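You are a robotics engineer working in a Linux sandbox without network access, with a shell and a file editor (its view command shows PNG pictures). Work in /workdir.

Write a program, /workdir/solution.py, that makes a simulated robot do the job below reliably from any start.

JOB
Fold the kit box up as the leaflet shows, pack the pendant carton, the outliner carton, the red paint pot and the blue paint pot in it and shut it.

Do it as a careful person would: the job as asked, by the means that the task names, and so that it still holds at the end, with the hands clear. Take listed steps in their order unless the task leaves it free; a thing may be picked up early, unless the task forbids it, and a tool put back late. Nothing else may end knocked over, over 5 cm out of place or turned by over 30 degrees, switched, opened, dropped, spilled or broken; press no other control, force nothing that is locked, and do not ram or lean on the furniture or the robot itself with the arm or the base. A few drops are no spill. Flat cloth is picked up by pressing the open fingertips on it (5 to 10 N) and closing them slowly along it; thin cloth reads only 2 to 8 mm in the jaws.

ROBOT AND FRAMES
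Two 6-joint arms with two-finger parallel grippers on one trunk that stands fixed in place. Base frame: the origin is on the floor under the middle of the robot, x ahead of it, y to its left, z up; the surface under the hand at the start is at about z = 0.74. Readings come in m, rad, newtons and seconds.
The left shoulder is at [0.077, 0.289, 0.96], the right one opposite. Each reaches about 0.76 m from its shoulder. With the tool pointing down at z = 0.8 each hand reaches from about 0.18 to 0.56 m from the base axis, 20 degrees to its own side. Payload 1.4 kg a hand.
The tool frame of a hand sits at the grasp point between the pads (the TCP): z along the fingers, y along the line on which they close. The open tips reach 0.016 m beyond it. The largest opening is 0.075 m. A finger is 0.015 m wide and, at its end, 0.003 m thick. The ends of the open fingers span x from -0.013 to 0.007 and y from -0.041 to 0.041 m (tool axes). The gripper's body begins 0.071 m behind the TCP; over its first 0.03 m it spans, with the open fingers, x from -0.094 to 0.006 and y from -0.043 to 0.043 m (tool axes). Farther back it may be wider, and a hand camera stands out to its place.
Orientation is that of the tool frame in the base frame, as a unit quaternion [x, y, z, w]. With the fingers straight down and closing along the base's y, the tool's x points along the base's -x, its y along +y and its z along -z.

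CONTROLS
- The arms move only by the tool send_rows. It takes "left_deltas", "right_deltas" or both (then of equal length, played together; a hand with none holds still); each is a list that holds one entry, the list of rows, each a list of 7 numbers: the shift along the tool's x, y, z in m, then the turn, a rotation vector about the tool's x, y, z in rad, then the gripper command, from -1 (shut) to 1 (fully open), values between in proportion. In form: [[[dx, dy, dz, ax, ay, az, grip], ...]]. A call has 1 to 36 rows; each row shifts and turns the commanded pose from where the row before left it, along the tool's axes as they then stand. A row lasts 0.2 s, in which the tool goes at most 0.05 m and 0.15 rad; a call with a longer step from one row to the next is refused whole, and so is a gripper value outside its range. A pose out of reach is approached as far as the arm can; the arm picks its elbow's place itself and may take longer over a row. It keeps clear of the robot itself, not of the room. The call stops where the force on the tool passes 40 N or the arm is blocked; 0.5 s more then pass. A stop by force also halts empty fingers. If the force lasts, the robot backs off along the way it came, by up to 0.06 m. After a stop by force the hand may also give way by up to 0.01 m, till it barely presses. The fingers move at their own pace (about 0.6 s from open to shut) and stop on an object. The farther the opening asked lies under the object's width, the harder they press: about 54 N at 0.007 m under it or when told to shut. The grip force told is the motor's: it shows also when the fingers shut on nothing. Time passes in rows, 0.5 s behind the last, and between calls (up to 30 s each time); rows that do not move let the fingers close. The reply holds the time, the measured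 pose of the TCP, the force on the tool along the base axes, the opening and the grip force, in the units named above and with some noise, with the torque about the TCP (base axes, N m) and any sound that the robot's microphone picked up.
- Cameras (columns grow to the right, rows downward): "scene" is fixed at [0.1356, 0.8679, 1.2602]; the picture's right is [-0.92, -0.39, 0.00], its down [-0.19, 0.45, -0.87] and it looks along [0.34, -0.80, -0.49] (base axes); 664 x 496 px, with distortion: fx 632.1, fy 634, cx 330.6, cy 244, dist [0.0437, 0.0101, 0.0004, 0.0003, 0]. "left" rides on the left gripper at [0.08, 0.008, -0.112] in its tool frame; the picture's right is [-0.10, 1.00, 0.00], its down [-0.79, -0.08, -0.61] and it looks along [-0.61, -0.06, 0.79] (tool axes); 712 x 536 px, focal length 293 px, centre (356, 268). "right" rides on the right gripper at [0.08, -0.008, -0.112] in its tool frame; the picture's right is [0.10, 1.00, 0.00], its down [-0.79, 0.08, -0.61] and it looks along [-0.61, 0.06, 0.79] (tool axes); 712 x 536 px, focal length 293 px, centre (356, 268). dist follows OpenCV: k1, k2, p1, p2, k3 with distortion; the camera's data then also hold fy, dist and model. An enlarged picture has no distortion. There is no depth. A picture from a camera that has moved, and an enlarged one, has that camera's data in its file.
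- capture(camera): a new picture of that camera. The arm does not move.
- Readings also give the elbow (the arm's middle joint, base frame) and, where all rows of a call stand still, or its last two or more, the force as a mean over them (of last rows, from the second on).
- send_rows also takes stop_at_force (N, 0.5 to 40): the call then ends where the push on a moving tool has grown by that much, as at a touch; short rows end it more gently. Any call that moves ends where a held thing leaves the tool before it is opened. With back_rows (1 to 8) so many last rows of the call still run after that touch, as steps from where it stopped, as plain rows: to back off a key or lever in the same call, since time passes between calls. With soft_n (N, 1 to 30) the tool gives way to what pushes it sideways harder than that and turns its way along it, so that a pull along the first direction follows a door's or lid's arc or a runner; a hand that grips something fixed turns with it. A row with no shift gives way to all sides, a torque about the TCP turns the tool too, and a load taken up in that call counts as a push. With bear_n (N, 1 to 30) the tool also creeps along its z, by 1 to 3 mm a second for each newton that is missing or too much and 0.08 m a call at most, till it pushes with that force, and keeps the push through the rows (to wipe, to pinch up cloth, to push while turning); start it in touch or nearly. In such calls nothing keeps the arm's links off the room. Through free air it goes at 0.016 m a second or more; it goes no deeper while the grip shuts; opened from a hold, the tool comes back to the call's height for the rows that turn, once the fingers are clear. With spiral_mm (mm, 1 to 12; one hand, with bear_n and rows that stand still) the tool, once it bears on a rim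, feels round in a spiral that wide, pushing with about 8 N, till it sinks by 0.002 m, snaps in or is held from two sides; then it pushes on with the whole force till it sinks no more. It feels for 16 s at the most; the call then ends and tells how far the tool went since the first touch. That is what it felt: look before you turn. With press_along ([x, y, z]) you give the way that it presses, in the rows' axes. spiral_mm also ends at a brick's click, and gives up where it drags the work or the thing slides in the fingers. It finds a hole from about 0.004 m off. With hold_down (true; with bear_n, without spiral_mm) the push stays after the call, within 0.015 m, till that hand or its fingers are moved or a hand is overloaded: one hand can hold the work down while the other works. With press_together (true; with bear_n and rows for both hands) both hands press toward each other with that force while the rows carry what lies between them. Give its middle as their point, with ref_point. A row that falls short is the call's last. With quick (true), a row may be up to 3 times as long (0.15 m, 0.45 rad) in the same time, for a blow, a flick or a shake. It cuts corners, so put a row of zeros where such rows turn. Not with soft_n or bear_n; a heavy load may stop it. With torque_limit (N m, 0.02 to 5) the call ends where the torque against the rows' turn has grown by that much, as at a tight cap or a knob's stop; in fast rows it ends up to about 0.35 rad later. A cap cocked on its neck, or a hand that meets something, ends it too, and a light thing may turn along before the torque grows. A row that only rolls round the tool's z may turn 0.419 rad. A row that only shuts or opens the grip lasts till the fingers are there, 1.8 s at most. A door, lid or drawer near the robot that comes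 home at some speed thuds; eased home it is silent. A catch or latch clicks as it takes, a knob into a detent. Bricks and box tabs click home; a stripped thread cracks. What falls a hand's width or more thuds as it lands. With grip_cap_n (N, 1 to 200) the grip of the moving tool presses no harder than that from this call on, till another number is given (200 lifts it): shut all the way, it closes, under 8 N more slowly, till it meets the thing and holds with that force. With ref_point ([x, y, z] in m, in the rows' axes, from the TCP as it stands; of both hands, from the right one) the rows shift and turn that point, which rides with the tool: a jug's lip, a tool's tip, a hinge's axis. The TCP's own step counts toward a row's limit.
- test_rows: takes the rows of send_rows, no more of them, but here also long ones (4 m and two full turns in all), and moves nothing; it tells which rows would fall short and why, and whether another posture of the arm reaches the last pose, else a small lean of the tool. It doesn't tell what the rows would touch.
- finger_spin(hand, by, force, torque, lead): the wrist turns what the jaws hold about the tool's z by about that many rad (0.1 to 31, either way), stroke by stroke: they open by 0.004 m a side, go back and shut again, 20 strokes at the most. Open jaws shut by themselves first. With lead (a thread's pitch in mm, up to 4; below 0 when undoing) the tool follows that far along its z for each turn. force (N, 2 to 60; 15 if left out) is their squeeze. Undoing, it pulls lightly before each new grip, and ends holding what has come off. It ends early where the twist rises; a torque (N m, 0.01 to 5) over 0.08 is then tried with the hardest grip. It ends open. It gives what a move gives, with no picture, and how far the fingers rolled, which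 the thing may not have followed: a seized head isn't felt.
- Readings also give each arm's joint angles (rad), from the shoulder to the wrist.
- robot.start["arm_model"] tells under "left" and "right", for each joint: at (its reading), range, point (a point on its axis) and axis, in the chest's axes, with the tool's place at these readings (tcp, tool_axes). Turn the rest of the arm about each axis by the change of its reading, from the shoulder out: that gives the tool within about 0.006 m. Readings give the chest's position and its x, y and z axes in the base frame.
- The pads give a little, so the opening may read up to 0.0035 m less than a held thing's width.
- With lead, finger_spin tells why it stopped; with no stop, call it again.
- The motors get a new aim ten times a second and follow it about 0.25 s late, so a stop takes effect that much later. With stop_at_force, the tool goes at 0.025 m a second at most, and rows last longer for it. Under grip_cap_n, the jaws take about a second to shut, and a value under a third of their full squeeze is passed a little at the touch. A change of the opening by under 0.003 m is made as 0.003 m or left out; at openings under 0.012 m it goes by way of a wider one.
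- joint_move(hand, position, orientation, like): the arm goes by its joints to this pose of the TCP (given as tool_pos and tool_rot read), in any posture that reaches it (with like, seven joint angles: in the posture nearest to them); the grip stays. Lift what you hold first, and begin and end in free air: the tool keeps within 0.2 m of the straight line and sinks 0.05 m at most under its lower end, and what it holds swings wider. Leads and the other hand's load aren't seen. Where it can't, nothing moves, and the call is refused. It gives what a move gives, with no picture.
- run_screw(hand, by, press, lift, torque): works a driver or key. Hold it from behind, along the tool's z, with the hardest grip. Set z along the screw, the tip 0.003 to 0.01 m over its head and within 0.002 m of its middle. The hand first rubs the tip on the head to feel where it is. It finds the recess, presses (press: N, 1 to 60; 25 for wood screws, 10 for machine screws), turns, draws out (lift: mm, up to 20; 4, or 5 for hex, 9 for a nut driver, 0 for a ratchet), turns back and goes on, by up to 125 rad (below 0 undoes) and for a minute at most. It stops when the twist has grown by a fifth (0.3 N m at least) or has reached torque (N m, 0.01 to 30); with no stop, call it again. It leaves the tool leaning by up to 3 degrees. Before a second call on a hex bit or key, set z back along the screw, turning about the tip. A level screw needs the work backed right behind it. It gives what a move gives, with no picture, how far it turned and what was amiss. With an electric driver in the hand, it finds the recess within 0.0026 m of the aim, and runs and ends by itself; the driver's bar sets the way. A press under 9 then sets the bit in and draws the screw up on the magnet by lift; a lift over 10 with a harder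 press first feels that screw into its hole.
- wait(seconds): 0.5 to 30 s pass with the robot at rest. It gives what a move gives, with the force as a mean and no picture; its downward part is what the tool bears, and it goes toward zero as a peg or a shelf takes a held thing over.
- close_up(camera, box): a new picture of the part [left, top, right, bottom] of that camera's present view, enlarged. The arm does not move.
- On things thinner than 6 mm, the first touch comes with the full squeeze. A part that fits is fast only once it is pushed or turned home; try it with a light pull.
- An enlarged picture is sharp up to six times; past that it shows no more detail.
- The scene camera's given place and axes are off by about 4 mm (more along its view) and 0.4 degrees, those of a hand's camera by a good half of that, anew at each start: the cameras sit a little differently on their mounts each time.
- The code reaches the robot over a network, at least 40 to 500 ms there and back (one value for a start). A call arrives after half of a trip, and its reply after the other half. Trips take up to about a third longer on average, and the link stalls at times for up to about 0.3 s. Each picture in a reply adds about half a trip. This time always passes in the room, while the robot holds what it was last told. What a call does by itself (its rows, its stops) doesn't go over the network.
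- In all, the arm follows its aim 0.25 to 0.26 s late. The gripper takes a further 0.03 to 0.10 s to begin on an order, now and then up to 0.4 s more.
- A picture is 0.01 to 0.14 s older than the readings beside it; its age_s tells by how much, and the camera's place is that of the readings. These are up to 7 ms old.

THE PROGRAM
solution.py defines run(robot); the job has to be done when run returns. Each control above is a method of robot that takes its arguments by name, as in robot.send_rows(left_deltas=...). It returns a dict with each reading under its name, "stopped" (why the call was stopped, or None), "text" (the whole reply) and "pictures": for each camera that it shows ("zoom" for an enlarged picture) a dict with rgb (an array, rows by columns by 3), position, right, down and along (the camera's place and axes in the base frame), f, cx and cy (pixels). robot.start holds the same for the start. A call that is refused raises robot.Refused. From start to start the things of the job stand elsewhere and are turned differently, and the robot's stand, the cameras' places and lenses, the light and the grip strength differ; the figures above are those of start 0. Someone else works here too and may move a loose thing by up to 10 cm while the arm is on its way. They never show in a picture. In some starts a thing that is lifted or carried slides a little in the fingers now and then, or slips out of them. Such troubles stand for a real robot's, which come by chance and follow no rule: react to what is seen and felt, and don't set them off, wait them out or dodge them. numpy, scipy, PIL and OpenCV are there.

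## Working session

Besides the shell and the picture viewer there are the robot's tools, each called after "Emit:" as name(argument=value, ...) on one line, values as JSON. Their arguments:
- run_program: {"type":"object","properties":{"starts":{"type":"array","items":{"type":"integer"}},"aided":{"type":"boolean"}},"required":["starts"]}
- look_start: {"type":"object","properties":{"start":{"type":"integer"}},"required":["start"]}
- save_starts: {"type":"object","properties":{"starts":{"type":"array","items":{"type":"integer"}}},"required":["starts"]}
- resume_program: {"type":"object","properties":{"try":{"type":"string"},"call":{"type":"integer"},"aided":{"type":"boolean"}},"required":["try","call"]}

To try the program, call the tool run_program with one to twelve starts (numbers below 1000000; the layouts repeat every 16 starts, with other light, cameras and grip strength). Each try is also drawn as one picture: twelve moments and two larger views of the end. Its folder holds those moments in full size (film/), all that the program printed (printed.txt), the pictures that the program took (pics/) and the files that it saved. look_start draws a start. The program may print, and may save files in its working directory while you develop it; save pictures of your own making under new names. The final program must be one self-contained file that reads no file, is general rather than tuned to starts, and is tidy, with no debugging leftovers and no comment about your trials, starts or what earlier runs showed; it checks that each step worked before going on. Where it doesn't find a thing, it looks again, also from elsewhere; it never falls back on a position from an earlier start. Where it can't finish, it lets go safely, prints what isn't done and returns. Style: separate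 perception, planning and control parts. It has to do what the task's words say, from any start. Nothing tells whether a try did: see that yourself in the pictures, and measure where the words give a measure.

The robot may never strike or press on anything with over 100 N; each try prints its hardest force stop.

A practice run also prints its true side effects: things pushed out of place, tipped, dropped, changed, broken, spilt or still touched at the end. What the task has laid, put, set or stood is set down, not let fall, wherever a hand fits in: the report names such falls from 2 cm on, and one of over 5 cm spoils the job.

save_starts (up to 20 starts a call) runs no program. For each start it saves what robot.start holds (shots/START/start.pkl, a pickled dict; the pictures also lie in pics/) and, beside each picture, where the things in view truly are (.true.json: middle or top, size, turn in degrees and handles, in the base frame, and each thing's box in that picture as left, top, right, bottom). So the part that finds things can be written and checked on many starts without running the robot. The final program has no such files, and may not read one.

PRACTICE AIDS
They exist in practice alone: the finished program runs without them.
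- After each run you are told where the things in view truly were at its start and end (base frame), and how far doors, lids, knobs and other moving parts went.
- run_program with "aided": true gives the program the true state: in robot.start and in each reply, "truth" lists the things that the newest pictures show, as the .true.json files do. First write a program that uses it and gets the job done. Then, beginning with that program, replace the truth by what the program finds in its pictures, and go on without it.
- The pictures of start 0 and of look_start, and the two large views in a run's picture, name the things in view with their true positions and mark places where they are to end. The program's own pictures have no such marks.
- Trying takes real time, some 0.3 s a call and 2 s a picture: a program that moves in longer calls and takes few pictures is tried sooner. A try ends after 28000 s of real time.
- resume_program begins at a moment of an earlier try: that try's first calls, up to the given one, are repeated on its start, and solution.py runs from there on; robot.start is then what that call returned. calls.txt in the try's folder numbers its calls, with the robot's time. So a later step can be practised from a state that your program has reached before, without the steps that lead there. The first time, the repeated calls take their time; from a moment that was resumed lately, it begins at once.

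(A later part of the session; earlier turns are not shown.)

```bash
cd /workdir; cat dev/aid.py mk.sh; for f in 15 16 17 18 19 20; do echo "--- e$f"; cat dev/e$f.py; done; cat t/t8.py t/s1.py t/t5.py
```

```text
import pickle
np.set_printoptions(precision=1,suppress=True,linewidth=200)
NAMES={'right side':'side+','left side':'side-','right front ear':'front ear+','left front ear':'front ear-','right back ear':'back ear+','left back ear':'back ear-','front wall':'front','wall top':'top','inner wall':'inner','back wall':'back','lid':'lid','right lid wing':'wing+','left lid wing':'wing-','lid flap':'flap'}
SHORT=lambda n:''.join(w[0] for w in n.rstrip('+-').split())+n[-1] if n[-1] in '+-' else n
def note(*a): print(*a)
class Spy:
    "counts calls, keeps truth, pictures and the state for resuming"
    def __init__(s,robot,start=None):
        s.r=robot;s.start=start or robot.start;s.Refused=getattr(robot,'Refused',RuntimeError);s.n=0;s.time=0;s.text='';s.things={};s.ang={};s.shots=[];s.marks={};s.rig=None;s.eat(robot.start);s.log=[]
    def eat(s,r):
        s.fresh={}
        for t in r.get('truth',[]):
            s.things[t['name']]=t
            if 'now' in t: s.fresh[NAMES[t['name'][8:]]]=t['now']
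        s.ang.update(s.fresh)
    def __getattr__(s,k):
        def f(**kw):
            r=getattr(s.r,k)(**kw);s.n+=1;s.time=r.get('time_s',0) or getattr(s,'time',0)
            if r.get('heard'): print('SOUND',k,r['heard'])
            if k in('capture','close_up'):
                s.eat(r);pic=dict(list(r['pictures'].values())[0]);pic['rgb']=cv2.imencode('.png',pic['rgb'])[1] if KEEP else None
                s.shots.append(dict(n=s.n,cam=kw['camera'],pic=pic,truth=r.get('truth'),ang=dict(s.ang),q={h:x.q for h,x in s.rig.hands.items()},errors={h:x.errors for h,x in s.rig.arms.items()}))
            return r
        return f
    def box(s):
        t=s.things['kit box'];return Box(turn(Z,t['yaw']),vec(t['centre'][0]*1e3,t['centre'][1]*1e3,740),{**dict.fromkeys(PANELS,0.),**s.ang})
    def angles(s): return ' '.join(f"{SHORT(n)}={a:.0f}" for n,a in sorted(s.fresh.items()) if abs(a)>1.5)
    def mark(s,name):
        g=s.rig;s.marks[name]=dict(n=s.n,ang=dict(s.ang),things=dict(s.things),room=pickle.dumps(plain(g.room)),hands={h:{**{k:v for k,v in vars(x).items() if k not in('link','arm')},'errors':x.arm.errors} for h,x in g.hands.items()})
        print('mark',name,s.n,'t=%.0f'%s.time)
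    def save(s): pickle.dump(dict(shots=s.shots,marks=s.marks,log=s.log,start={**s.start,'pictures':{c:{k:v for k,v in p.items() if k!='rgb'} for c,p in s.start['pictures'].items()}}),open('data.pkl','wb'))
KEEP=True
def plain(o):
    if hasattr(o,'__dataclass_fields__'): return ('@',type(o).__name__,{k:plain(v) for k,v in vars(o).items()})
    if isinstance(o,dict): return {k:plain(v) for k,v in o.items()}
    return o
def unplain(o):
    if isinstance(o,tuple) and len(o)==3 and isinstance(o[0],str) and o[0]=='@': return globals()[o[1]](**{k:unplain(v) for k,v in o[2].items()})
    if isinstance(o,dict): return {k:unplain(v) for k,v in o.items()}
    return o
def begin(robot):
    global SPY
    S=globals().get('STATE');SPY=Spy(robot,S and S['start']);rig=SPY.rig=Rig(SPY)
    if S:
        SPY.n=S['n'];SPY.ang=S['ang'];SPY.things=S['things'];rig.room=unplain(pickle.loads(S['room']))
        for h,d in S['hands'].items(): rig.arms[h].errors=d.pop('errors');vars(rig.hands[h]).update({k:v for k,v in d.items() if k not in('q','opening','squeeze')})
        rig.link.reply=robot.start
    return rig
def run(robot):
    rig=begin(robot)
    try: main(rig)
    except Trouble as e: print('TROUBLE',e)
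    finally: SPY.save()
def truth(rig,cam='scene'):
    SPY.capture(camera=cam);rig.room.box=SPY.box();return rig.room.box
def zoom(P,half=130):
    cam=SPY.start['pictures']['scene'];d=np.array(P)/1e3-cam['position'];z=d@np.array(cam['along'])
    u=cam['f']*(d@np.array(cam['right']))/z+cam['cx'];v=cam['f']*(d@np.array(cam['down']))/z+cam['cy'];r=half/1e3*cam['f']/z
    u=np.clip(u,r,664-r);v=np.clip(v,r*.75,496-r*.75)
    SPY.close_up(camera='scene',box=[float(x) for x in(u-r,v-r*.747,u+r,v+r*.747)])
VERB=True
def watch(lv,roll):
    if not VERB: return
    h=lv.hand;SPY.capture(camera=h.name);B=SPY.box()
    print(f' r{roll:.0f} w{h.opening:.1f} f{h.squeeze:.1f}',(h.where(lv.lever.tip(h.opening))-lv.foot)@B.R,' '.join('%.0f'%SPY.fresh.get(w,-99) for w in WATCH))
def aided_calibration(rig,hands=HANDS):
    B=rig.room.box=SPY.box()
    for h in rig.hands.values(): rig.park(h)
    for name in hands:
        hand=rig.hands[name];a=hand.arm;sg=1 if name=='left' else -1;c=B.at(0,30,0);obs=[]
        for x,y,z,yaw,lx,ly in[(20,100,110,0,0,10),(100,0,70,40,-15,20),(0,-30,70,70,0,20),(0,0,60,-20,10,0),(50,160,90,30,-10,10)]:
            rig.travel(hand,c+vec(x,sg*y,z),tool_turn(-sg*yaw,lx,sg*ly));pic=SPY.capture(camera=name)['pictures'][name]
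            R=camera_axes(pic)@a.lens_turn.T;q=a.joints(np.array(pic['position'])*1e3-R@a.lens,R);pc,C=a.camera_pose(q)
            Rc,tc,info=OLD['fit_flat'](pic,C.T@B.R,C.T@(B.origin-pc))
            if info['n']<80: continue
            C=B.R@Rc.T;obs.append((q,B.origin-C@tc,C))
            def res(e):
                out=[e/a.ERROR_SPREAD]
                for q,p,C in obs:
                    p1,C1=a.camera_pose(q,e);out+=[p1+C1[:,2]*180-p-C[:,2]*180,log_rot(C1@C.T)/.005]
                return np.concatenate(out)
            for _ in range(2):
                r=res(a.errors);J=np.array([(res(a.errors+e*1e-5)-r)/1e-5 for e in np.eye(12)]).T
                a.errors=a.errors-np.linalg.lstsq(J,r,rcond=None)[0]
        if obs: print(name,len(obs),np.degrees(a.errors[:6]),a.errors[6:9],'rms %.1f'%np.std(res(a.errors)[12:]))
        rig.park(hand)

def show(plan,B):
    f=lambda R:'x%s z%s'%(np.round(B.R.T@R[:,0],1),np.round(B.R.T@R[:,2],1))
    print('plan',plan.hand,'%.2f'%plan.score,f(plan.path[-1].R),'hold',B.local(plan.holder.p),f(plan.holder.R))
def watch_push(pu,goal):
    if not VERB: return
    h=pu.hand;B=pu.rig.room.box;zoom(h.where()-10*Z,110)
    print(' ',B.local(goal.p).round().astype(int),'e',(B.local(h.where())-B.local(goal.p)).round().astype(int),'F',(h.pushing()@B.R).round().astype(int),'sl',(pu.slid()@B.R)[:2].round().astype(int),B.local(SPY.box().origin)[:2].round().astype(int),' '.join(f"{SHORT(n)}={SPY.fresh[n]:.0f}" for n in WATCH if n in SPY.fresh))
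#!/bin/bash
# mk.sh eN [run mark] : build a dev solution.py; with run+mark, embed that state for resume_program
cat src/[a-f]_*.py > solution.py
python3 - $2 $3 >> solution.py <<'P'
import sys,pickle,base64,glob
print('OLD={};exec(%r,OLD)'%(open('/workdir/dev/kin.py').read()+open('/workdir/dev/model.py').read()))
if len(sys.argv)>1:
    d=glob.glob(f'/workdir/runs/{sys.argv[1]}*')[0];D=pickle.load(open(d+'/data.pkl','rb'));S={**D['marks'][sys.argv[2]],'start':D['start']}
    print("STATE=__import__('pickle').loads(__import__('base64').b64decode(%r))"%base64.b64encode(pickle.dumps(S)))
    print('resume',d.split('/')[-1],'call',S['n'],file=sys.stderr)
P
cat dev/aid.py >> solution.py; for e in ${1//,/ }; do cat dev/$e.py >> solution.py; done
--- e15
def push(rig,plan,verb=False):
    global VERB
    V=VERB;VERB=V and verb;show(plan,rig.room.box);pu=Pushing(rig,plan);pu.begin();pu.follow(plan.path[1:]);pu.end();VERB=V
    truth(rig);print(SPY.angles());return pu
def lift(rig,name,places,inset,depth,wanted):
    truth(rig)
    lever,score=plan_lever(rig.arms,rig.room,name,places,inset,{42:.6,36:.5,30:.3,25:0},rig.parked_spheres())
    print(name,lever.hand,rig.room.box.local(lever.foot),lever.side,lever.lean,lever.most,'%.2f'%score)
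    lv=Levering(rig,lever);a=lv.fold(lambda a:inset+depth*cosd(a),0,wanted);print(a,'foot',rig.room.box.local(lv.foot));truth(rig);print(SPY.angles())
def sides(rig):
    global WATCH
    for name,s in(('side+',1),('side-',-1)):
        WATCH=[name];lift(rig,name,(-50,-25,0,25,50),11,53,32)
        plans=[plan_fold(rig.arms,rig.room,name,53,pl,138,16,[(x*s,y) for y in(60*e,30*e) for x in(-35,0,-55,35)]) for e in(1,-1) for pl in(0,-30*e,-55*e)]
        push(rig,max(plans,key=lambda p:p.score),s>0)
    SPY.mark('sides')
def knee(rig):
    global WATCH
    WATCH=['inner','top','front'];lift(rig,'inner',(0,-12,12),3,49.7,38);SPY.mark('knee')
def ears(rig):
    global WATCH
    for name in('back ear+','back ear-','front ear+','front ear-'):
        WATCH=[name,'side'+name[-1]];B=truth(rig)
        push(rig,plan_ear(rig.arms,rig.room,name),name=='front ear-')
    SPY.mark('ears')
def front(rig):
    global WATCH
    WATCH=['front','top','inner','front ear+','front ear-','side+','side-'];B=truth(rig)
    push(rig,plan_raise(rig.arms,rig.room),True);SPY.mark('raised')
def roll(rig):
    global WATCH
    WATCH=['front','top','inner','front ear+','front ear-','side+','side-'];B=truth(rig)
    plan=plan_roll(rig.arms,rig.room);show(plan,B)
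    pu=Pushing(rig,plan);pu.begin();pu.follow(plan.path[1:]);h=pu.hand;print('w %.1f f %.1f'%(h.opening,h.squeeze))
    h.move(Goal(),grip_cap=200);watch_push(pu,plan.path[-1]);print('w %.1f f %.1f'%(h.opening,h.squeeze))
    pu.end();SPY.mark('pinched');return pu
def main(rig):
    sides(rig);knee(rig);ears(rig);front(rig);roll(rig)
--- e16
def push(rig,plan,verb=False):
    global VERB
    V=VERB;VERB=V and verb;show(plan,rig.room.box);pu=Pushing(rig,plan);pu.begin();pu.follow(plan.path[1:]);pu.end();VERB=V
    truth(rig);print(SPY.angles());return pu
def lift(rig,name,places,inset,depth,wanted):
    truth(rig)
    lever,score=plan_lever(rig.arms,rig.room,name,places,inset,{42:.6,36:.5,30:.3,25:0},rig.parked_spheres())
    print(name,lever.hand,rig.room.box.local(lever.foot),lever.side,lever.lean,lever.most,'%.2f'%score)
    lv=Levering(rig,lever);a=lv.fold(lambda a:inset+depth*cosd(a),0,wanted);print(a,'foot',rig.room.box.local(lv.foot));truth(rig);print(SPY.angles())
def sides(rig):
    global WATCH
    for name,s in(('side+',1),('side-',-1)):
        WATCH=[name];lift(rig,name,(-50,-25,0,25,50),11,53,32)
        plans=[plan_fold(rig.arms,rig.room,name,53,pl,138,16,[(x*s,y) for y in(60*e,30*e) for x in(-35,0,-55,35)]) for e in(1,-1) for pl in(0,-30*e,-55*e)]
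        push(rig,max(plans,key=lambda p:p.score),s>0)
    SPY.mark('sides')
def knee(rig):
    global WATCH
    WATCH=['inner','top','front'];lift(rig,'inner',(0,-12,12),3,49.7,38);SPY.mark('knee')
def ears(rig):
    global WATCH
    for name in('back ear+','back ear-','front ear+','front ear-'):
        WATCH=[name,'side'+name[-1]];B=truth(rig)
        push(rig,plan_ear(rig.arms,rig.room,name),name=='back ear-')
    SPY.mark('ears')
def front(rig):
    global WATCH
    WATCH=['front','top','inner','front ear+','front ear-','side+','side-'];B=truth(rig)
    push(rig,plan_raise(rig.arms,rig.room),True);SPY.mark('raised')
def roll(rig):
    global WATCH
    WATCH=['front','top','inner','front ear+','front ear-','side+','side-'];B=truth(rig)
    plan=plan_roll(rig.arms,rig.room);show(plan,B)
    pu=Pushing(rig,plan);pu.begin();pu.follow(plan.path[1:]);h=pu.hand;print('w %.1f f %.1f'%(h.opening,h.squeeze))
    h.move(Goal(),grip_cap=200);watch_push(pu,plan.path[-1]);print('w %.1f f %.1f'%(h.opening,h.squeeze))
    pu.end();SPY.mark('pinched');return pu
def main(rig):
    ears(rig);front(rig);roll(rig)
--- e17
def st(rig,tag,h):
    B=truth(rig);zoom(B.at(0,-70,70),130);print(tag,'w %.1f f %.1f'%(h.opening,h.squeeze),B.local(h.where()),h.pushing(),'z %.1f'%(SPY.things['kit box']['centre'][2]*1e3-740),SPY.angles());return B
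def main(rig):
    R,L=rig.hands['right'],rig.hands['left']
    B=truth(rig);rig.park(L)
    R.force=0*X;R.trim=0*R.trim
    R.move(Goal(R.where(TIP)+vec(38,80,0),tip=TIP,speed=10));B=st(rig,'carried',R);print(B.origin,B.yaw)
    R.move(Goal(B.at(0,-70,35),grip=30,speed=6));B=st(rig,'loose',R)
    rig.travel(L,B.at(0,108,50),B.R@tool_turn(0,0,10));L.touch_down(B.at(0,108,3),24);B=truth(rig)
    T=B.R@tool_turn(0,-15,0)
    R.move(Goal(B.at(-52,-70,25),T,speed=10));R.settle(B.at(-52,-70,25));B=st(rig,'settled',R)
    foot=L.where();L.move(Goal(foot+3*Z),Goal(foot+100*Z))
    R.move(Goal(R.where()-6*B.R[:,1]-5*Z,grip=0),Goal(),Goal(),Goal(),Goal(),grip_cap=8);B=st(rig,'cap',R)
    p=B.at(56,-75.5,59.5);T=B.R@tool_turn(60,8,6)
    rig.travel(L,p+40*Z,T,TIP);SPY.mark('over');L.touch_down(p,6);st(rig,'6',L)
    for f in(18,24,30,35):
        L.move(Goal(L.where(),force=-f*Z));st(rig,f,L);print(R.opening,R.squeeze)
    L.move(Goal(L.where()+3*Z),Goal(L.where()+60*Z));st(rig,'off',L);rig.park(L)
    for w in (22,50):
        R.move(Goal(grip=w),Goal(),Goal());st(rig,'open %d'%w,R)
    R.move(Goal(R.where()+80*Z));st(rig,'free',R);SPY.mark('latched')
--- e18
def st(rig,tag,h):
    B=truth(rig);print(tag,'w %.1f f %.1f'%(h.opening,h.squeeze),B.local(h.where()),h.pushing(),SPY.angles());return B
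def main(rig):
    R,L=rig.hands['right'],rig.hands['left'];B=truth(rig)
    p=B.at(56,-73,59.5);L.touch_down(p,6);st(rig,'6',L)
    for f in(22,26,30,35):
        L.move(Goal(L.where(),force=-f*Z));r=rig.link.reply;print({k:v for k,v in r.items() if not k.startswith(('left','right','chest','pictures','truth','text'))});st(rig,f,L)
    print(r['text'])
    print(SPY.things['kit box inner wall'],SPY.things['kit box'])
    L.move(Goal(L.where()+3*Z),Goal(L.where()+60*Z));st(rig,'off',L);rig.park(L)
    R.move(Goal(grip=40),Goal(),Goal(R.where()+90*Z));B=st(rig,'free',R)
    rig.travel(R,B.at(0,-20,50),B.R@tool_turn(-70,0,0));SPY.capture(camera='right');rig.park(R);zoom(B.at(0,-70,20),100);SPY.mark('latched')
--- e19
ROLLS={42:.6,36:.5,30:.3,25:0}
def lever(rig,name,places,inset,press,rolls=ROLLS):
    truth(rig)
    lever,score=plan_lever(rig.arms,rig.room,name,places,inset,press,rolls,rig.parked_spheres())
    print(name,lever.hand,rig.room.box.local(lever.foot),lever.side,lever.lean,lever.most,'%.2f'%score)
    return Levering(rig,lever)
def onehand(rig,name,places,depth,inset,last,wanted=38,verb=False):
    global WATCH,VERB
    WATCH=[name];V=VERB;VERB=V and verb
    a=lever(rig,name,places,18,24).fold(lambda a:18+depth*cosd(a),0,wanted);VERB=V;truth(rig);print(a,SPY.angles())
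    a=rig.room.box.angles[name];lever(rig,name,places,inset,22).push_over(inset+depth*cosd(a),inset,last);truth(rig);print(SPY.angles())
def carry(rig,x,y,yaw):
    B=truth(rig);plan=max((plan_carry(rig.arms,rig.room,n,B.moved(x,y,yaw)) for n in('side+','side-')),key=lambda p:p.score)
    print('carry',plan.hand,'%.2f'%plan.score,B.local(plan.path[1].p));rig.carry(plan);B=truth(rig);print(B.origin,B.yaw)
def wings(rig):
    onehand(rig,'wing+',(215,230,245),45,34,156,verb=True)
    onehand(rig,'wing-',(215,230,245),45,34,156);SPY.mark('wings')
    onehand(rig,'flap',(0,-15,15),43,30,113,verb=True);SPY.mark('flap')
def main(rig):
    carry(rig,375,20,0);wings(rig)
--- e20
def push(rig,plan,verb=False,free_at=None):
    global VERB
    V=VERB;VERB=V and verb;show(plan,rig.room.box);pu=Pushing(rig,plan);pu.run();VERB=V
    truth(rig);print(SPY.angles());return pu
def back_ears(rig):
    global WATCH
    for name in('back ear+','back ear-'):
        WATCH=[name,'side'+name[-1]];B=truth(rig);push(rig,plan_ear(rig.arms,rig.room,name,False))
    SPY.mark('back ears')
def lift_lid(rig):
    global WATCH
    WATCH=['back','lid','flap','back ear+','back ear-'];truth(rig);push(rig,plan_lift_lid(rig.arms,rig.room),True);SPY.mark('lifted')
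def shut(rig):
    global WATCH
    WATCH=['back','lid','flap','wing+','wing-'];truth(rig)
    plans=plan_shut(rig.arms,rig.room);print([round(p.score,2) for p in plans]);shut_lid(rig,*plans);truth(rig);print(SPY.angles());SPY.mark('shut')
def main(rig):
    onehand(rig,'wing+',(215,230,245),45,34,156,verb=True);back_ears(rig);lift_lid(rig)
import sys;sys.path.insert(0,'/workdir')
from t5 import LATCHED
from sim import *
G=load('e19','e20')
def main(rig):
    G['lift_lid'](rig);G['shut'](rig)
sim,out=trial(G,main,mu=.5,pose=(365,10,0),load=.1,state=LATCHED|{'wing+':(175,97),'wing-':(175,97),'flap':(128,70)});print(out)
sim.draw(sim.film[5::2],view=(180,8),at=(0,60,110),scale=.75,cols=6,size=(300,230))
import sys;sys.path.insert(0,'/workdir')
from sim import *
from multiprocessing import Pool
G=load();globals().update({k:v for k,v in G.items() if k[0]!='_' and k not in('load','run')})
st=pickle.load(open('/workdir/shots/9/start.pkl','rb'));A={h:Arm(h,st) for h in HANDS}
def box(x,y,yaw,ang): return Box(turn(Z,yaw),vec(x,y,740)).folded(ang)
def f(c):
    name,x,y,yaw=c
    return plan_ear(A,Room(box(x,y,yaw,{'side+':78,'side-':78,'inner':46})),name).score
def desc(R):
    z=-R[:,2];L=exp_rot(np.cross(Z,z)/max(np.linalg.norm(np.cross(Z,z)),1e-9)*np.arccos(np.clip(z[2],-1,1)));Y0=L.T@R@DOWN.T
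    return '(%.0f %.0f,%.0f)'%(np.degrees(np.arctan2(Y0[1,0],Y0[0,0])),*np.degrees(np.arcsin(z[:2])))
if __name__=='__main__':
  for x in (360,400):
    for name in('front ear-','front ear+','back ear-','back ear+'):
        t=time.time();B=box(x,37,0,{'side+':78,'side-':78,'inner':46});p=plan_ear(A,Room(B),name)
        print(x,name,p.hand,'%.2f'%p.score,'%.1fs'%(time.time()-t),*[desc(g.R) for g in p.path],'hold',B.local(p.holder.p),desc(p.holder.R))
def why(arm,room,path,ignore=(),others=None):
    out=[]
    for g in path:
        q=arm.true_joints(g.p-g.R@g.tip,g.R);mg=np.nan_to_num(np.minimum(q-arm.limits[0],arm.limits[1]-q),nan=-9)
        if mg.min()<.1: out.append('far' if mg.min()<-8 else 'q%d:%.2f'%(mg.argmin()+1,mg.min()));continue
        m,r=arm.spheres(q,g.grip or 0);m=m[FINGER_ENDS:];r=r[FINGER_ENDS:]
        c={'table':m[:,2]-740,'side':SIDE_LIMIT-abs(m[:,1]),'beam':np.maximum(m[:,0]-BEAM_FRONT,m[:,2]-BEAM_TOP)+10}
        if room.box is not None: c|={n:room.box.distance(m,[k for k in PANELS if k!=n]) for n in PANELS if n not in ignore}
        if others is not None: c['other']=sphere_distance(m,others)
        k=min(c,key=lambda k:(c[k]-r).min());v=(c[k]-r).min();out.append('.' if v>10 else '%s#%d:%.0f'%(k,(c[k]-r).argmin()+FINGER_ENDS,v))
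    return ' '.join(out)
def spy_paths():
    orig=G['plan_push']
    def pp(arms,room,paths,costs,places,ignore,*a):
        for h in HANDS:
            for p in paths[1::2]+paths[2::5]: print(h[0],desc(p[0].R),why(arms[h],room,p,ignore)[:200])
        return orig(arms,room,paths,costs,places,ignore,*a)
    G['plan_push']=pp
import sys;sys.path.insert(0,'/workdir')
from sim import *
G=load('e19')
LATCHED={**{n+s:v for s in'+-' for n,v in(('side',(140,89)),('back ear',(165,92)),('front ear',(150,90)))},'front':(95,90),'top':(90,80),'inner':(130,100)}
if __name__=='__main__':
  sim,out=trial(G,G['main'],mu=.5,pose=(383,112,0),state=LATCHED);print(out)
```

```bash
cd /workdir; cat sim.py; cat dev/model.py; cat t/a3.py
```

```text
"own rough physics model of blank + two soft arms, same API as the robot"
import sys,pickle,glob,os,time,numpy as np,mujoco,cv2
def load(*extra):
    G={'__name__':'sol'};src=''.join(open(f).read() for f in sorted(glob.glob('/workdir/src/[a-f]_*.py')))+open('/workdir/dev/aid.py').read()+''.join(open(f'/workdir/dev/{e}.py').read() for e in extra)
    exec(compile(src,'/tmp/all.py','exec'),G);open('/tmp/all.py','w').write(src);G['KEEP']=False;G['SIM']=True
    G['Arm'].misreading=lambda s,q,e:e[:6]+0*q
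    return G
LIM={'side':135,'inner':155,'top':155,'front':160,'back':160,'lid':160}
f3=lambda v:' '.join('%.6f'%x for x in np.ravel(v))
class Sim:
    Refused=RuntimeError
    def __init__(s,G,pose=(367,32,4),state={},mu=.35,muf=.7,mut=.35,seed=0,err=0.,lock=(),load=0.):
        s.G=G;s.start=pickle.load(open('/workdir/shots/9/start.pkl','rb'));P=G['PANELS'];s.names=[n for n in P if n!='base'];rng=np.random.default_rng(seed);s.lock=list(lock);s.latched=False
        meshes=[];s.polys={}
        def mesh(n,pts): meshes.append(f'<mesh name="{n}" vertex="{f3(np.array(pts)/1e3)}"/>');return n
        def panel(n):
            p=P[n];o=np.array(p.outline,float);pv=np.array(p.pivot,float)
            if n=='inner': o=o[o[:,1]>-192]
            rel=pv-(np.array(P[p.parent].pivot) if p.parent else 0);area=cv2.contourArea(o.astype(np.float32))*1e-6
            g=f'<geom type="mesh" mesh="{mesh(n,[(*(v-pv),z) for v in o for z in(-1.5,1.5)])}" mass="{area*.5}" friction="{mu}" contype="1" conaffinity="7"/>'+''.join(panel(c) for c in P if P[c].parent==n)
            if not p.parent: return f'<body name="base" pos="{pose[0]/1e3} {pose[1]/1e3} .7415" euler="0 0 {np.radians(pose[2])}"><joint type="free" armature="1e-4"/>{g}</body>'
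            return f'<body name="{n}" pos="{f3(rel/1e3)} 0"><joint name="{n}" axis="{f3(p.axis)} 0" range="-.3 {np.radians(LIM.get(n.rstrip("+-"),160))}" armature="1e-4" damping=".004" solreflimit=".004 1" solimplimit=".99 .999 .001"/>{g}</body>'
        box=panel('base');arms='';act='';eq=''
        for sd in(1,-1):
            cs=lambda h,b,t:[(x,sd*y,15.5-h) for x in(6,b) for y in(0,t)]
            mesh(f'f{sd}a',cs(0,-7,3)+cs(25,-28,6));mesh(f'f{sd}b',cs(25,-28,6)+cs(48,-52,14));mesh(f'f{sd}c',cs(48,-52,14)+cs(72,-88,23))
        for h in('left','right'):
            m=np.array([1,-1 if h=='left' else 1,1.]);t='';n=0
            for j,(pos,ax) in enumerate(zip([(60,-300,960),(20,0,0),(0,0,264),(-60,0,245),(0,0,74),(0,0,0)],[2,1,1,1,0,1])):
                kp=G['STIFFNESS'][j]/1e3;a=f3(np.eye(3)[ax]*m*m[1]);I='<inertial pos="0 0 0" mass=".2" diaginertia="1e-4 1e-4 1e-4"/>'
                give=f'<joint axis="{a}" stiffness="83" damping="1" armature=".002"/>' if j in(3,4) else ''
                t+=f'<body pos="{f3(np.array(pos)*m/1e3)}" gravcomp="1">{I}<joint name="{h}{j}" axis="{a}" armature="{kp*1e-3}" damping="{kp*.08}" frictionloss="{kp*G["DEAD_BAND"][j]*rng.uniform(.8,1.2)}" solimpfriction=".99 .999 .001" solreffriction=".004 1"/>{give}'
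                act+=f'<position joint="{h}{j}" kp="{kp}"/>'
            Rz=G['Arm'].ZERO_TURN;pt=(Rz@G['Arm'].TOOL)*m;Rz=Rz*np.outer(m,m);C=f'contype="2" conaffinity="{4|(16 if h=="left" else 8)}" priority="1" friction="{muf}" mass=".02"'.replace('contype="2"',f'contype="{2|(8 if h=="left" else 16)}"')
            t+=f'<body name="{h}" pos="{f3(pt/1e3)}" xyaxes="{f3(Rz[:,0])} {f3(Rz[:,1])}" gravcomp="1"><geom type="box" pos="-.044 0 -.086" size=".05 .043 .015" {C}/><geom type="cylinder" pos="-.044 0 -.14" size=".029 .05" {C}/><geom type="capsule" fromto="0 0 -.12 .08 0 -.118" size=".008" {C}/><geom type="sphere" pos=".086 0 -.114" size=".022" {C}/>'
            for sd in(1,-1): t+=f'<body gravcomp="1"><joint name="{h}f{sd}" type="slide" axis="0 {sd} 0" range="0 .0375" armature=".5" damping="60"/>'+''.join(f'<geom type="mesh" mesh="f{sd}{k}" {C}/>' for k in'abc')+'</body>'
            arms+=t+'</body>'*7;eq+=f'<joint joint1="{h}f1" joint2="{h}f-1" solref=".004 1" solimp=".99 .999 .001"/>';act+=f'<position joint="{h}f1" kp="30000" forcerange="-108 108"/>'
        eq+='<connect name="latch" body1="inner" body2="base" anchor="0 -.0497 0" active="false" solref=".02 1"/>'
        s.m=M=mujoco.MjModel.from_xml_string(f'''<mujoco><compiler angle="radian"/><option timestep=".001" integrator="implicitfast" cone="elliptic" impratio="10"><flag multiccd="enable"/></option>
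<default><geom solref=".004 1" solimp=".98 .995 .001"/></default><asset>{"".join(meshes)}</asset><worldbody><geom type="plane" size="2 2 1" pos="0 0 .74" contype="4" conaffinity="0" friction="{mut}" priority="1"/>{box}{arms}</worldbody><equality>{eq}</equality><actuator>{act}</actuator></mujoco>''')
        s.d=D=mujoco.MjData(M);J=lambda n:M.joint(n).id;s.j=np.array([J(n) for n in s.names]);s.qa=M.jnt_qposadr[s.j];s.da=M.jnt_dofadr[s.j]
        M.eq_data[-1,3:6]=(0,-.0747,.0033);M.dof_solimp[s.da,:2]=.99,.999;M.dof_solref[s.da,0]=.004
        s.L=np.array([{'side':156,'back ear':48,'front ear':48,'front':155,'top':147,'inner':147,'back':153,'lid':145,'flap':134,'wing':140}[n.rstrip('+-')] for n in s.names])/156*rng.uniform(1-err*.1,1+err*.1,len(s.names))
        s.mx=np.array([float(state.get(n,(0,0))[0]) for n in s.names]);D.qpos[s.qa]=np.radians([state.get(n,(0,0))[1] for n in s.names])
        s.h={}
        for i,h in enumerate(('left','right')):
            a=G['Arm'](h,s.start);qa=M.jnt_qposadr[[J(f'{h}{j}') for j in range(6)]];off=rng.normal(0,1,6)*err*np.array([.004,.003,.003,.005,.005,.005])
            s.h[h]=dict(a=a,qa=qa,c=slice(7*i,7*i+6),g=7*i+6,fa=M.jnt_qposadr[[J(f'{h}f1'),J(f'{h}f-1')]],off=off,cmd=a.start_joints.copy(),grip=.075,cap=54)
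            D.qpos[qa]=D.ctrl[7*i:7*i+6]=a.start_joints+off;D.qpos[s.h[h]['fa']]=D.ctrl[7*i+6]=.0375
        if state.get('inner',(0,0))[1]>=100 and state['top'][1]>=80: s.latched=True;D.eq_active[-1]=1
        M.body_mass[M.body('base').id]+=load
        s.ang=np.zeros(len(s.names));s.step(.3);s.start={**s.start,**s.reply(),'truth':s.truth()};s.film=[]
    def place(s,rig,h,q,w=0):
        "teleport"
        H=s.h[h];s.d.qpos[H['qa']]=s.d.ctrl[H['c']]=q+H['off'];H['cmd']=q.copy();s.d.qpos[H['fa']]=s.d.ctrl[H['g']]=w/2e3;H['grip']=w/1e3;x=rig.hands[h];x.aim=x.command=q.copy();x.grip=w;rig.link.reply=s.reply()
    def step(s,T,goal={}):
        M,D=s.m,s.d;n=int(round(T/.01));a={h:D.ctrl[s.h[h]['c']].copy() for h in goal}
        for k in range(n):
            th=s.ang=np.degrees(D.qpos[s.qa]);mx=s.mx=np.maximum(s.mx,th);My=s.L*np.interp(mx,[14,40],[.19,.14]);top=np.maximum(mx,14);rest=np.maximum(.52*top-7,0)
            M.jnt_stiffness[s.j]=.89*My/np.radians(top-rest);M.qpos_spring[s.qa]=np.radians(rest);M.dof_frictionloss[s.da]=.11*My*np.interp(mx,[14,30],[.4,1])
            for h,H in s.h.items():
                if h in goal: D.ctrl[H['c']]=a[h]+(goal[h]+H['off']-a[h])*(k+1)/n
                D.ctrl[H['g']]+=np.clip(H['grip']/2-D.ctrl[H['g']],-6e-4,6e-4);M.actuator_forcerange[H['g']]=-2*H['cap'],108
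            mujoco.mj_step(M,D,10)
            if not s.latched and s.gap()<LATCH: s.latched=True;D.eq_active[-1]=1
    def gap(s):
        b,i=s.d.body('base'),s.d.body('inner');return np.linalg.norm(b.xmat.reshape(3,3).T@(i.xpos+i.xmat.reshape(3,3)@(0,-.0497,0)-b.xpos)-(0,-.0747,.0033))*1e3
    def reply(s):
        r=dict(stopped=None,text='',time_s=s.d.time)
        for h,H in s.h.items():
            r[h+'_joint angles']=list(np.insert(s.d.qpos[H['qa']]-H['off'],2,0));r[h+'_opening']=s.d.qpos[H['fa']].sum();r[h+'_gripper_force']=max(-s.d.actuator_force[H['g']]/2,0)
        return r
    def send_rows(s,grip_cap_n=None,**kw):
        rows={h:kw[h+'_deltas'][0] for h in s.h if h+'_deltas' in kw};was=s.latched
        for k in range(len(list(rows.values())[0])):
            goal={}
            for h in rows:
                H=s.h[h];r=np.array(rows[h][k]);p,R=H['a'].pose(H['cmd']);H['cmd']=goal[h]=H['a'].joints(p+R@r[:3]*1e3,R@s.G['exp_rot'](r[3:6]));H['grip']=(r[6]+1)*.0375
                if grip_cap_n: H['cap']=min(grip_cap_n,54)
            s.step(.2,goal)
        s.step(.4);return {**s.reply(),'heard':'click' if s.latched>was else ''}
    def wait(s,seconds):
        s.step(min(seconds,.5));full=(.6*s.ang+7*.876)/(.52+.48*.1236);s.mx=np.where((full>s.mx)&(s.ang>14),s.mx+(full-s.mx)*(1-np.exp(-(seconds+2)/6)),s.mx);return s.reply()
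    def truth(s):
        b=s.d.body('base');R=b.xmat.reshape(3,3);inv={v:k for k,v in s.G['NAMES'].items()}
        return [dict(name='kit box',centre=list(b.xpos),yaw=np.degrees(np.arctan2(R[1,0],R[0,0])))]+[dict(name='kit box '+inv[n],now=a) for n,a in zip(s.names,s.ang)]
    def capture(s,camera,**k): return {**s.reply(),'truth':s.truth(),'pictures':{camera:dict(rgb=None)}}
    def close_up(s,**k):
        s.film.append(s.d.qpos.copy());return s.capture('zoom')
    def draw(s,frames,view=(70,25),at=(0,-60,40),scale=1.5,cols=4,size=(320,240)):
        M,D=s.m,mujoco.MjData(s.m);ims=[];az,el=np.radians(view);d=np.array([np.cos(az)*np.cos(el),np.sin(az)*np.cos(el),np.sin(el)]);r=np.array([-np.sin(az),np.cos(az),0]);u=np.cross(d,r)
        from scipy.spatial import ConvexHull
        for q in frames:
            D.qpos[:]=q;mujoco.mj_kinematics(M,D);b=D.body('base');Rb=b.xmat.reshape(3,3);im=np.full((size[1],size[0],3),235,np.uint8);zb=np.full(im.shape[:2],-1e9);yy,xx=np.mgrid[:size[1],:size[0]]
            for g in range(M.ngeom):
                if M.geom_type[g]==7: k=M.geom_dataid[g];V=M.mesh_vert[M.mesh_vertadr[k]:][:M.mesh_vertnum[k]]
                elif M.geom_type[g]==6: V=np.array([(x,y,z) for x in(-1,1) for y in(-1,1) for z in(-1,1)])*M.geom_size[g]
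                else: continue
                V=((V@D.geom_xmat[g].reshape(3,3).T+D.geom_xpos[g]-b.xpos)@Rb*1e3-at)@np.array([r,-u,d]).T*scale+(size[0]/2,size[1]/2,0);H=ConvexHull(V);card=M.geom_contype[g]==1
                for t,e in zip(H.simplices,H.equations):
                    if e[2]<.02: continue
                    mk=cv2.fillConvexPoly(np.zeros(im.shape[:2],np.uint8),np.int32(V[t,:2]*8),1,8,3)>0;z=-(e[0]*xx+e[1]*yy+e[3])/e[2];mk&=np.minimum(z,V[t,2].max())>zb;zb[mk]=np.minimum(z,V[t,2].max())[mk]
                    im[mk]=np.array((90+g*37%60,160+g*53%50,230) if card else(150,150,150))*(.55+.45*abs(e[:3]@(.4,-.6,.7)))
            ims.append(im)
        ims+=[ims[0]*0]*(-len(ims)%cols);cv2.imwrite('/tmp/m.png',np.vstack([np.hstack(ims[i:i+cols]) for i in range(0,len(ims),cols)]))
LATCH=2.5
def trial(G,fn,quiet=False,**kw):
    sim=Sim(G,**kw);rig=G['begin'](sim);G['VERB']=not quiet;rig.room.box=G['SPY'].box()
    for h in rig.hands.values(): sim.place(rig,h.name,rig.parking(h))
    try: out=fn(rig)
    except G['Trouble'] as e: out='TROUBLE %s'%e
    return sim,out
TRAY={**{n+s:(135,a) for s in'+-' for n,a in(('side',67),('back ear',68),('front ear',68))}}
def contacts(sim,only=('left','right')):
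    M,D=sim.m,sim.d;b=D.body('base');Rb=b.xmat.reshape(3,3);out={}
    for i,c in enumerate(D.contact):
        f=np.zeros(6);mujoco.mj_contactForce(M,D,i,f);F=c.frame.reshape(3,3).T@f[:3];g=list(c.geom)
        nm=[M.body(M.geom_bodyid[k]).name or ('f%d'%(M.geom_bodyid[k]%2)) for k in g]
        if only and not any(n[:2] in('f0','f1') or n in only for n in nm) or 'world' in nm and not any(n[:2] in('f0','f1') for n in nm): continue
        if nm[1][:2] in('f0','f1') or nm[1] in only: F=-F;nm=nm[::-1]
        e=out.setdefault('>'.join(nm),[0,0,0]);w=np.linalg.norm(F);e[0]=e[0]+F@Rb;e[1]=e[1]+w*((c.pos-b.xpos)@Rb*1e3);e[2]+=w
    return ' '.join(f'{k} F{np.round(v[0],1)}@{np.round(v[1]/v[2]).astype(int)}' for k,v in out.items() if v[2]>.2)
import numpy as np, cv2
THICK=3.0
def mirror(poly): return [(-x,y) for x,y in poly[::-1]]
def sym(half): return half+mirror(half)
def make_panels():
    P={'base':(None,(0,0),(1,0),sym([(76.5,-81.5),(76.5,81.5)])),
       'front':('base',(0,-81.5),(-1,0),sym([(77.5,-134.5),(77.5,-81.5)])),
       'top':('front',(0,-134.5),(-1,0),sym([(73.5,-141.3),(73.5,-134.5)])),
       'inner':('top',(0,-141.3),(-1,0),sym([(24,-191),(25.5,-194),(58,-194),(59.5,-191),(70.5,-191),(73.5,-141.3)])),
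       'back':('base',(0,81.5),(1,0),sym([(76.5,81.5),(76.5,134.5)])),
       'lid':('back',(0,134.5),(1,0),sym([(72.3,134.5),(72.3,288)])),
       'flap':('lid',(0,288),(1,0),sym([(67,288),(56,331)]))}
    ear=[(79.7,78.2),(127.7,78.2),(127.7,119),(118,137),(79.7,137)]
    for s,k in((1,'+'),(-1,'-')):
        m=(lambda p:p) if s>0 else mirror
        P['side'+k]=('base',(76.5*s,0),(0,-s),m([(76.5,-78.2),(129.5,-78.2),(129.5,78.2),(76.5,78.2)]))
        P['bear'+k]=('side'+k,(0,78.2),(1,0),m(ear))
        P['fear'+k]=('side'+k,(0,-78.2),(-1,0),m([(x,-y) for x,y in ear[::-1]]))
        P['wing'+k]=('lid',(72*s,0),(0,-s),m([(72,138.5),(81,140),(90,146),(99,156),(108,170),(117,189),(117,262),(72,279)]))
    return P
PANELS=make_panels()
def frames(ang):
    "flat coordinates (mm, z from the card's mid-plane) -> box frame (mm, z from the table)"
    T={}
    for n,(par,piv,ax,poly) in PANELS.items():
        if par is None: T[n]=(np.eye(3),np.array([0,0,THICK/2]));continue
        R=rodr(np.array([*ax,0.]),np.radians(ang.get(n,0)));p=np.array([*piv,0.]);Rp,tp=T[par]
        T[n]=(Rp@R,Rp@(p-R@p)+tp)
    return T
def inside(poly,x,y):
    poly=np.asarray(poly,float);a=poly;b=np.roll(poly,-1,0)
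    x=x[:,None];y=y[:,None]
    with np.errstate(divide='ignore',invalid='ignore'):
        c=((a[:,1]>y)!=(b[:,1]>y))&(x<(b[:,0]-a[:,0])*(y-a[:,1])/(b[:,1]-a[:,1])+a[:,0])
    return c.sum(1)%2==1
def outline_samples(step=4.):
    P=[];N=[];W=[]
    for n,(_,_,_,poly) in PANELS.items():
        a=np.array(poly,float);b=np.roll(a,-1,0)
        for p,q in zip(a,b):
            L=np.linalg.norm(q-p);k=int(L/step)
            if k<1: continue
            t=(q-p)/L
            for u in (np.arange(k)+.5)/k: P.append(p+(q-p)*u);N.append([t[1],-t[0]]);W.append(n)
    P=np.array(P);N=np.array(N);W=np.array(W);keep=np.ones(len(P),bool)
    for d in(1.5,4,7):
        Q=P+d*N
        for n,v in PANELS.items(): keep&=~inside(v[3],Q[:,0],Q[:,1])
    return P[keep],N[keep],W[keep]
OUT=outline_samples()
def cardness(rgb):
    f=cv2.GaussianBlur(rgb.astype(np.float32),(0,0),0.8)
    r,g,b=f[...,0],f[...,1],f[...,2]
    return (r-b)/(r+b+12),f.mean(-1)
def sample(im,uv):
    return cv2.remap(im,uv[...,0].astype(np.float32),uv[...,1].astype(np.float32),cv2.INTER_LINEAR,borderValue=np.nan)
def fit_flat(pic,Rc,tc,verbose=False):
    "Rc,tc: box mm -> camera"
    c,lum=cardness(pic['rgb']);f=pic['f'];cc=np.array([pic['cx'],pic['cy']])
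    P,N,_=OUT;R0,t0=Rc,tc;x=np.zeros(6)
    def pr(X): return X[:,:2]/X[:,2:]*f+cc
    for rad in(40,30,20,14,10,6,4,3,3):
        eye=-Rc.T@tc;z=np.where(((eye[:2]-P)*N).sum(1)>0,0.3,3.)
        X=np.c_[P,z]@Rc.T+tc;ok=X[:,2]>30;X=X[ok]
        T=np.c_[-N[:,1],N[:,0],0*z][ok]@Rc.T;uv=pr(X);t=pr(X+T)-uv;t/=np.linalg.norm(t,axis=1)[:,None]
        n=np.c_[-t[:,1],t[:,0]];n*=np.sign(((pr(X+np.c_[N,0*z][ok]@Rc.T)-uv)*n).sum(1))[:,None]
        s=np.arange(-rad-3,rad+3.1,0.5);U=uv[:,None]+s[None,:,None]*n[:,None]
        C=sample(c,U);Lm=sample(lum,U)
        G=np.nan_to_num(C[:,:-6]-C[:,6:],nan=-1)
        good=(C[:,:-6]>0.08)&(np.nan_to_num(Lm[:,6:])>0.5*np.nanmedian(lum[c>0.15]))
        G=np.where(good,G,0);ss=s[3:-3]
        j=np.argmax(G*np.exp(-0.5*(ss/rad)**2),1);i=np.arange(len(j));g=G[i,j]
        jj=np.clip(j[:,None]+np.arange(-3,4),0,len(ss)-1);ww=np.maximum(G[i[:,None],jj]-0.5*g[:,None],0)+1e-9
        d=(ss[jj]*ww).sum(1)/ww.sum(1);m=g>0.1
        X=X[m];n=n[m];d=d[m]
        a=np.c_[n*f/X[:,2:],-(n*X[:,:2]).sum(1)*f/X[:,2]**2]
        J=np.c_[np.cross(X,a),a];w=np.ones(len(d));dx=np.zeros(6)
        pw=np.array([1/.05]*3+[1/10.]*3)**2*(max(rad/3,1))**2*3
        for _ in range(6):
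            w=1/(1+((d-J@dx)/(rad/5))**2)
            H=J.T@(J*w[:,None])+np.diag(pw);dx=np.linalg.solve(H,J.T@(w*d)-pw*x)
        x+=dx;dR=Rot.from_rotvec(dx[:3]).as_matrix();Rc=dR@Rc;tc=dR@tc+dx[3:]
    r=d-J@dx
    return Rc,tc,dict(n=int((np.abs(r)<1).sum()),tot=len(r),rms=np.sqrt((w*r*r).sum()/w.sum()),H=H,X=(X-(tc-dx[3:]))@Rc,uv=pr(X)+n*d[:,None],nrm=n,w=w)
def draw(pic,Rc,tc,ang={}):
    im=pic['rgb'].copy()
    for n,(R,t) in frames(ang).items():
        X=(np.c_[PANELS[n][3],np.full(len(PANELS[n][3]),1.5)]@R.T+t)@Rc.T+tc
        for a,b in zip(X,np.roll(X,-1,0)):
            if min(a[2],b[2])>20:
                u,v=[tuple(((p[:2]/p[2]*pic['f']+[pic['cx'],pic['cy']])*16).astype(int).tolist()) for p in(a,b)]
                cv2.line(im,u,v,(0,255,0),1,cv2.LINE_AA,4)
    return im
from s1 import *
OLD={};exec(open('/workdir/dev/kin.py').read()+open('/workdir/dev/model.py').read(),OLD)
D=pickle.load(open(glob.glob('/workdir/runs/040*')[0]+'/data.pkl','rb'));a=Arm('left',{**D['start']});full=OLD['OUT']
for s in D['shots']:
    if s['cam']!='left': continue
    t={x['name']:x for x in s['truth']}
    if 'kit box' in t: kb=t['kit box']
    else: kb=globals().get('kb') or dict(centre=[.377,.019],yaw=0)
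    B=box(kb['centre'][0]*1e3,kb['centre'][1]*1e3,kb['yaw'],{});pic=dict(s['pic']);pic['rgb']=cv2.imdecode(pic['rgb'],1);a.errors=s['errors']['left']
    R=camera_axes(pic)@a.lens_turn.T;q=a.joints(np.array(pic['position'])*1e3-R@a.lens,R);pc,C=a.camera_pose(q)
    use=['lid','back']+[n for n in('flap','wing+','wing-') if abs(s['ang'].get(n,0))<2];m=np.isin(full[2],use);OLD['OUT']=tuple(v[m] for v in full)
    Rc,tc,info=OLD['fit_flat'](pic,C.T@B.R,C.T@(B.origin-pc))
    Ct=Rc.T;pt=-Rc.T@tc;Rt=Ct@(exp_rot(a.errors[9:12])@a.lens_turn).T;p=pt-Rt@a.lens;pm,Rm=a.true_pose(q)
    tq=[l for l in D['log'] if np.abs(l[2]-q).max()<.004];F=tq[-1][4] if tq else 0*X;tau=(tq[-1][1]-q)*STIFFNESS/1e3 if tq else 0*q
    print(s['n'],info['n'],'%.2f'%info['rms'],'rot err',np.degrees(log_rot(B.R@Rt@Rm.T)),'true tip',p+Rt@TIP,'model',B.local(pm+Rm@TIP),'y slope %.1f'%np.degrees(np.arcsin(Rt[2,1])),'tau',tau,{n:round(s['ang'].get(n,0)) for n in('wing+','wing-','flap')}.values())
```

```bash
cd /workdir; time python3 t/t8.py
```

```text
plan left 0.86 x[-0.9  0.1 -0.3] z[ 0.3  0.3 -0.9] hold [-25. -10.   3.] x[-1. -0.  0.] z[ 0.  0. -1.]
  [  0 298  23] e [2 0 2] F [ 0  0 -1] sl [0 0] [0 0] back=0 lid=-0 flap=66 be+=89 be-=89
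  [  0 298  23] e [2 0 2] F [ 0  0 -1] sl [0 0] [0 0] back=0 lid=-0 flap=68 be+=89 be-=89
  [  0 297  31] e [2 0 1] F [ 0  0 -1] sl [0 0] [0 0] back=1 lid=1 flap=68 be+=89 be-=89
  [  0 281  86] e [ 2 -1  1] F [ 0  0 -1] sl [0 0] [0 0] back=11 lid=8 flap=67 be+=89 be-=89
  [  0 255 132] e [2 0 1] F [ 0  0 -1] sl [0 1] [0 2] back=23 lid=11 flap=67 be+=88 be-=88
  [  0 220 171] e [-5  3  0] F [ 1  0 -1] sl [-2  2] [-2  4] back=38 lid=9 flap=63 be+=88 be-=88
  [  0 180 202] e [-5  5  0] F [ 1 -1 -1] sl [-2  3] [-4  4] back=53 lid=8 flap=50 be+=88 be-=88
  [  0 134 222] e [-2  5  1] F [ 1 -1 -2] sl [-1  3] [-4  4] back=67 lid=8 flap=37 be+=88 be-=88
  [  0 187 197] e [-2  5 -1] F [ 1 -1  0] sl [-1  2] [-5  4] back=53 lid=4 flap=54 be+=88 be-=88
  [  0 234 157] e [-5  5  0] F [1 0 0] sl [-1  3] [-6  5] back=38 lid=2 flap=69 be+=88 be-=88
  [  0 234 157] e [-2  4  0] F [0 0 0] sl [-2  3] [-7  5] back=27 lid=-1 flap=68 be+=88 be-=88
  [  0 221 197] e [-2  3  2] F [ 0  0 -1] sl [-2  3] [-7  5] back=22 lid=-1 flap=68 be+=88 be-=88
back=26 be+=88 be-=88 flap=67 front=89 fe+=90 fe-=90 inner=102 s+=89 s-=89 top=75 w+=91 w-=91
mark lifted 35 t=35
[np.float64(0.61), np.float64(0.27), np.float64(1.0), np.float64(1.0)]
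  [ 20 262  54] e [-1  0 -1] F [0 0 0] sl [0 0] [0 0] back=28 lid=-0 flap=66 w+=90 w-=90
  [ 20 237 102] e [ 2 -2  8] F [ 0 -1 -1] sl [1 0] [0 0] back=38 lid=2 flap=66 w+=90 w-=90
  [ 20 164 163] e [ 2 -1  1] F [ 0 -1 -1] sl [1 0] [1 0] back=61 lid=6 flap=65 w+=89 w-=89
  [ 20 123 163] e [3 0 2] F [ 0 -1 -1] sl [1 0] [1 0] back=72 lid=7 flap=65 w+=89 w-=89
  [ 20  86 150] e [ 2  1 -4] F [ 0 -1 -1] sl [1 0] [1 0] back=85 lid=8 flap=65 w+=89 w-=89
  [ 20  57 136] e [ 2 -3  0] F [ 0 -1 -2] sl [1 0] [1 0] back=90 lid=21 flap=65 w+=89 w-=89
  [ 20  39 131] e [ 2  0 -2] F [ 0 -1 -2] sl [1 0] [1 0] back=90 lid=32 flap=65 w+=89 w-=89
  [ 20  25 124] e [ 1  1 -3] F [ 0 -1 -1] sl [1 0] [1 0] back=90 lid=41 flap=65 w+=89 w-=89
  [ 20  14 116] e [ 1  3 -4] F [ 0 -1 -1] sl [1 0] [1 0] back=90 lid=50 flap=64 w+=89 w-=89
  [ 20   4 105] e [ 1  3 -3] F [ 0 -1 -1] sl [1 0] [1 0] back=90 lid=59 flap=64 w+=89 w-=89
  [20 -4 93] e [ 1  2 -2] F [ 0 -1 -1] sl [2 0] [1 0] back=90 lid=67 flap=64 w+=89 w-=89
  [-15 -34 114] e [ 1 -1  1] F [0 0 0] sl [2 0] [ 2 -4] back=90 lid=67 flap=64 w+=88 w-=88
  [-15 -38 104] e [ 0 -1  0] F [ 0  0 -1] sl [2 0] [ 2 -4] back=90 lid=67 flap=64 w+=88 w-=88
  [-15 -38 104] e [ 3 17 23] F [ 0  2 -9] sl [1 0] [ -1 -15] back=87 lid=54 flap=104 w+=88 w-=88
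  [-15 -38 104] e [ 5 24 30] F [  1   0 -11] sl [1 0] [  0 -20] back=86 lid=47 flap=132 w+=88 w-=88
  [-15 -43  89] e [ 2 -7 -8] F [ 0  1 -7] sl [1 0] [ -2 -28] back=90 lid=75 flap=139 w+=88 w-=88
  [-15 -46  76] e [ 1 -7 -6] F [ 0  2 -7] sl [1 0] [ -3 -28] back=90 lid=81 flap=134 w+=88 w-=88
  [-15 -46  76] e [ -1 -10 -10] F [ 0 -1 -4] sl [1 0] [ -5 -46] back=90 lid=83 flap=108 w+=88 w-=88
  [-15 -47  63] e [ 0 -8  2] F [ 0  0 -9] sl [1 0] [ -4 -53] back=90 lid=83 flap=100 w+=88 w-=88
  [-15 -47  51] e [  1 -13   0] F [  0   1 -12] sl [1 0] [ -4 -59] back=90 lid=93 flap=88 w+=88 w-=88
  [-15 -47 116] e [ 2 -3 -1] F [ 0  0 -1] sl [1 0] [ -4 -59] back=90 lid=92 flap=89 w+=88 w-=88
back=90 be+=90 be-=90 flap=89 front=90 fe+=90 fe-=90 inner=104 lid=92 s+=90 s-=90 top=75 w+=88 w-=88
mark shut 91 t=88
None
real	0m23.033s
user	0m21.856s
sys	0m0.399s
```

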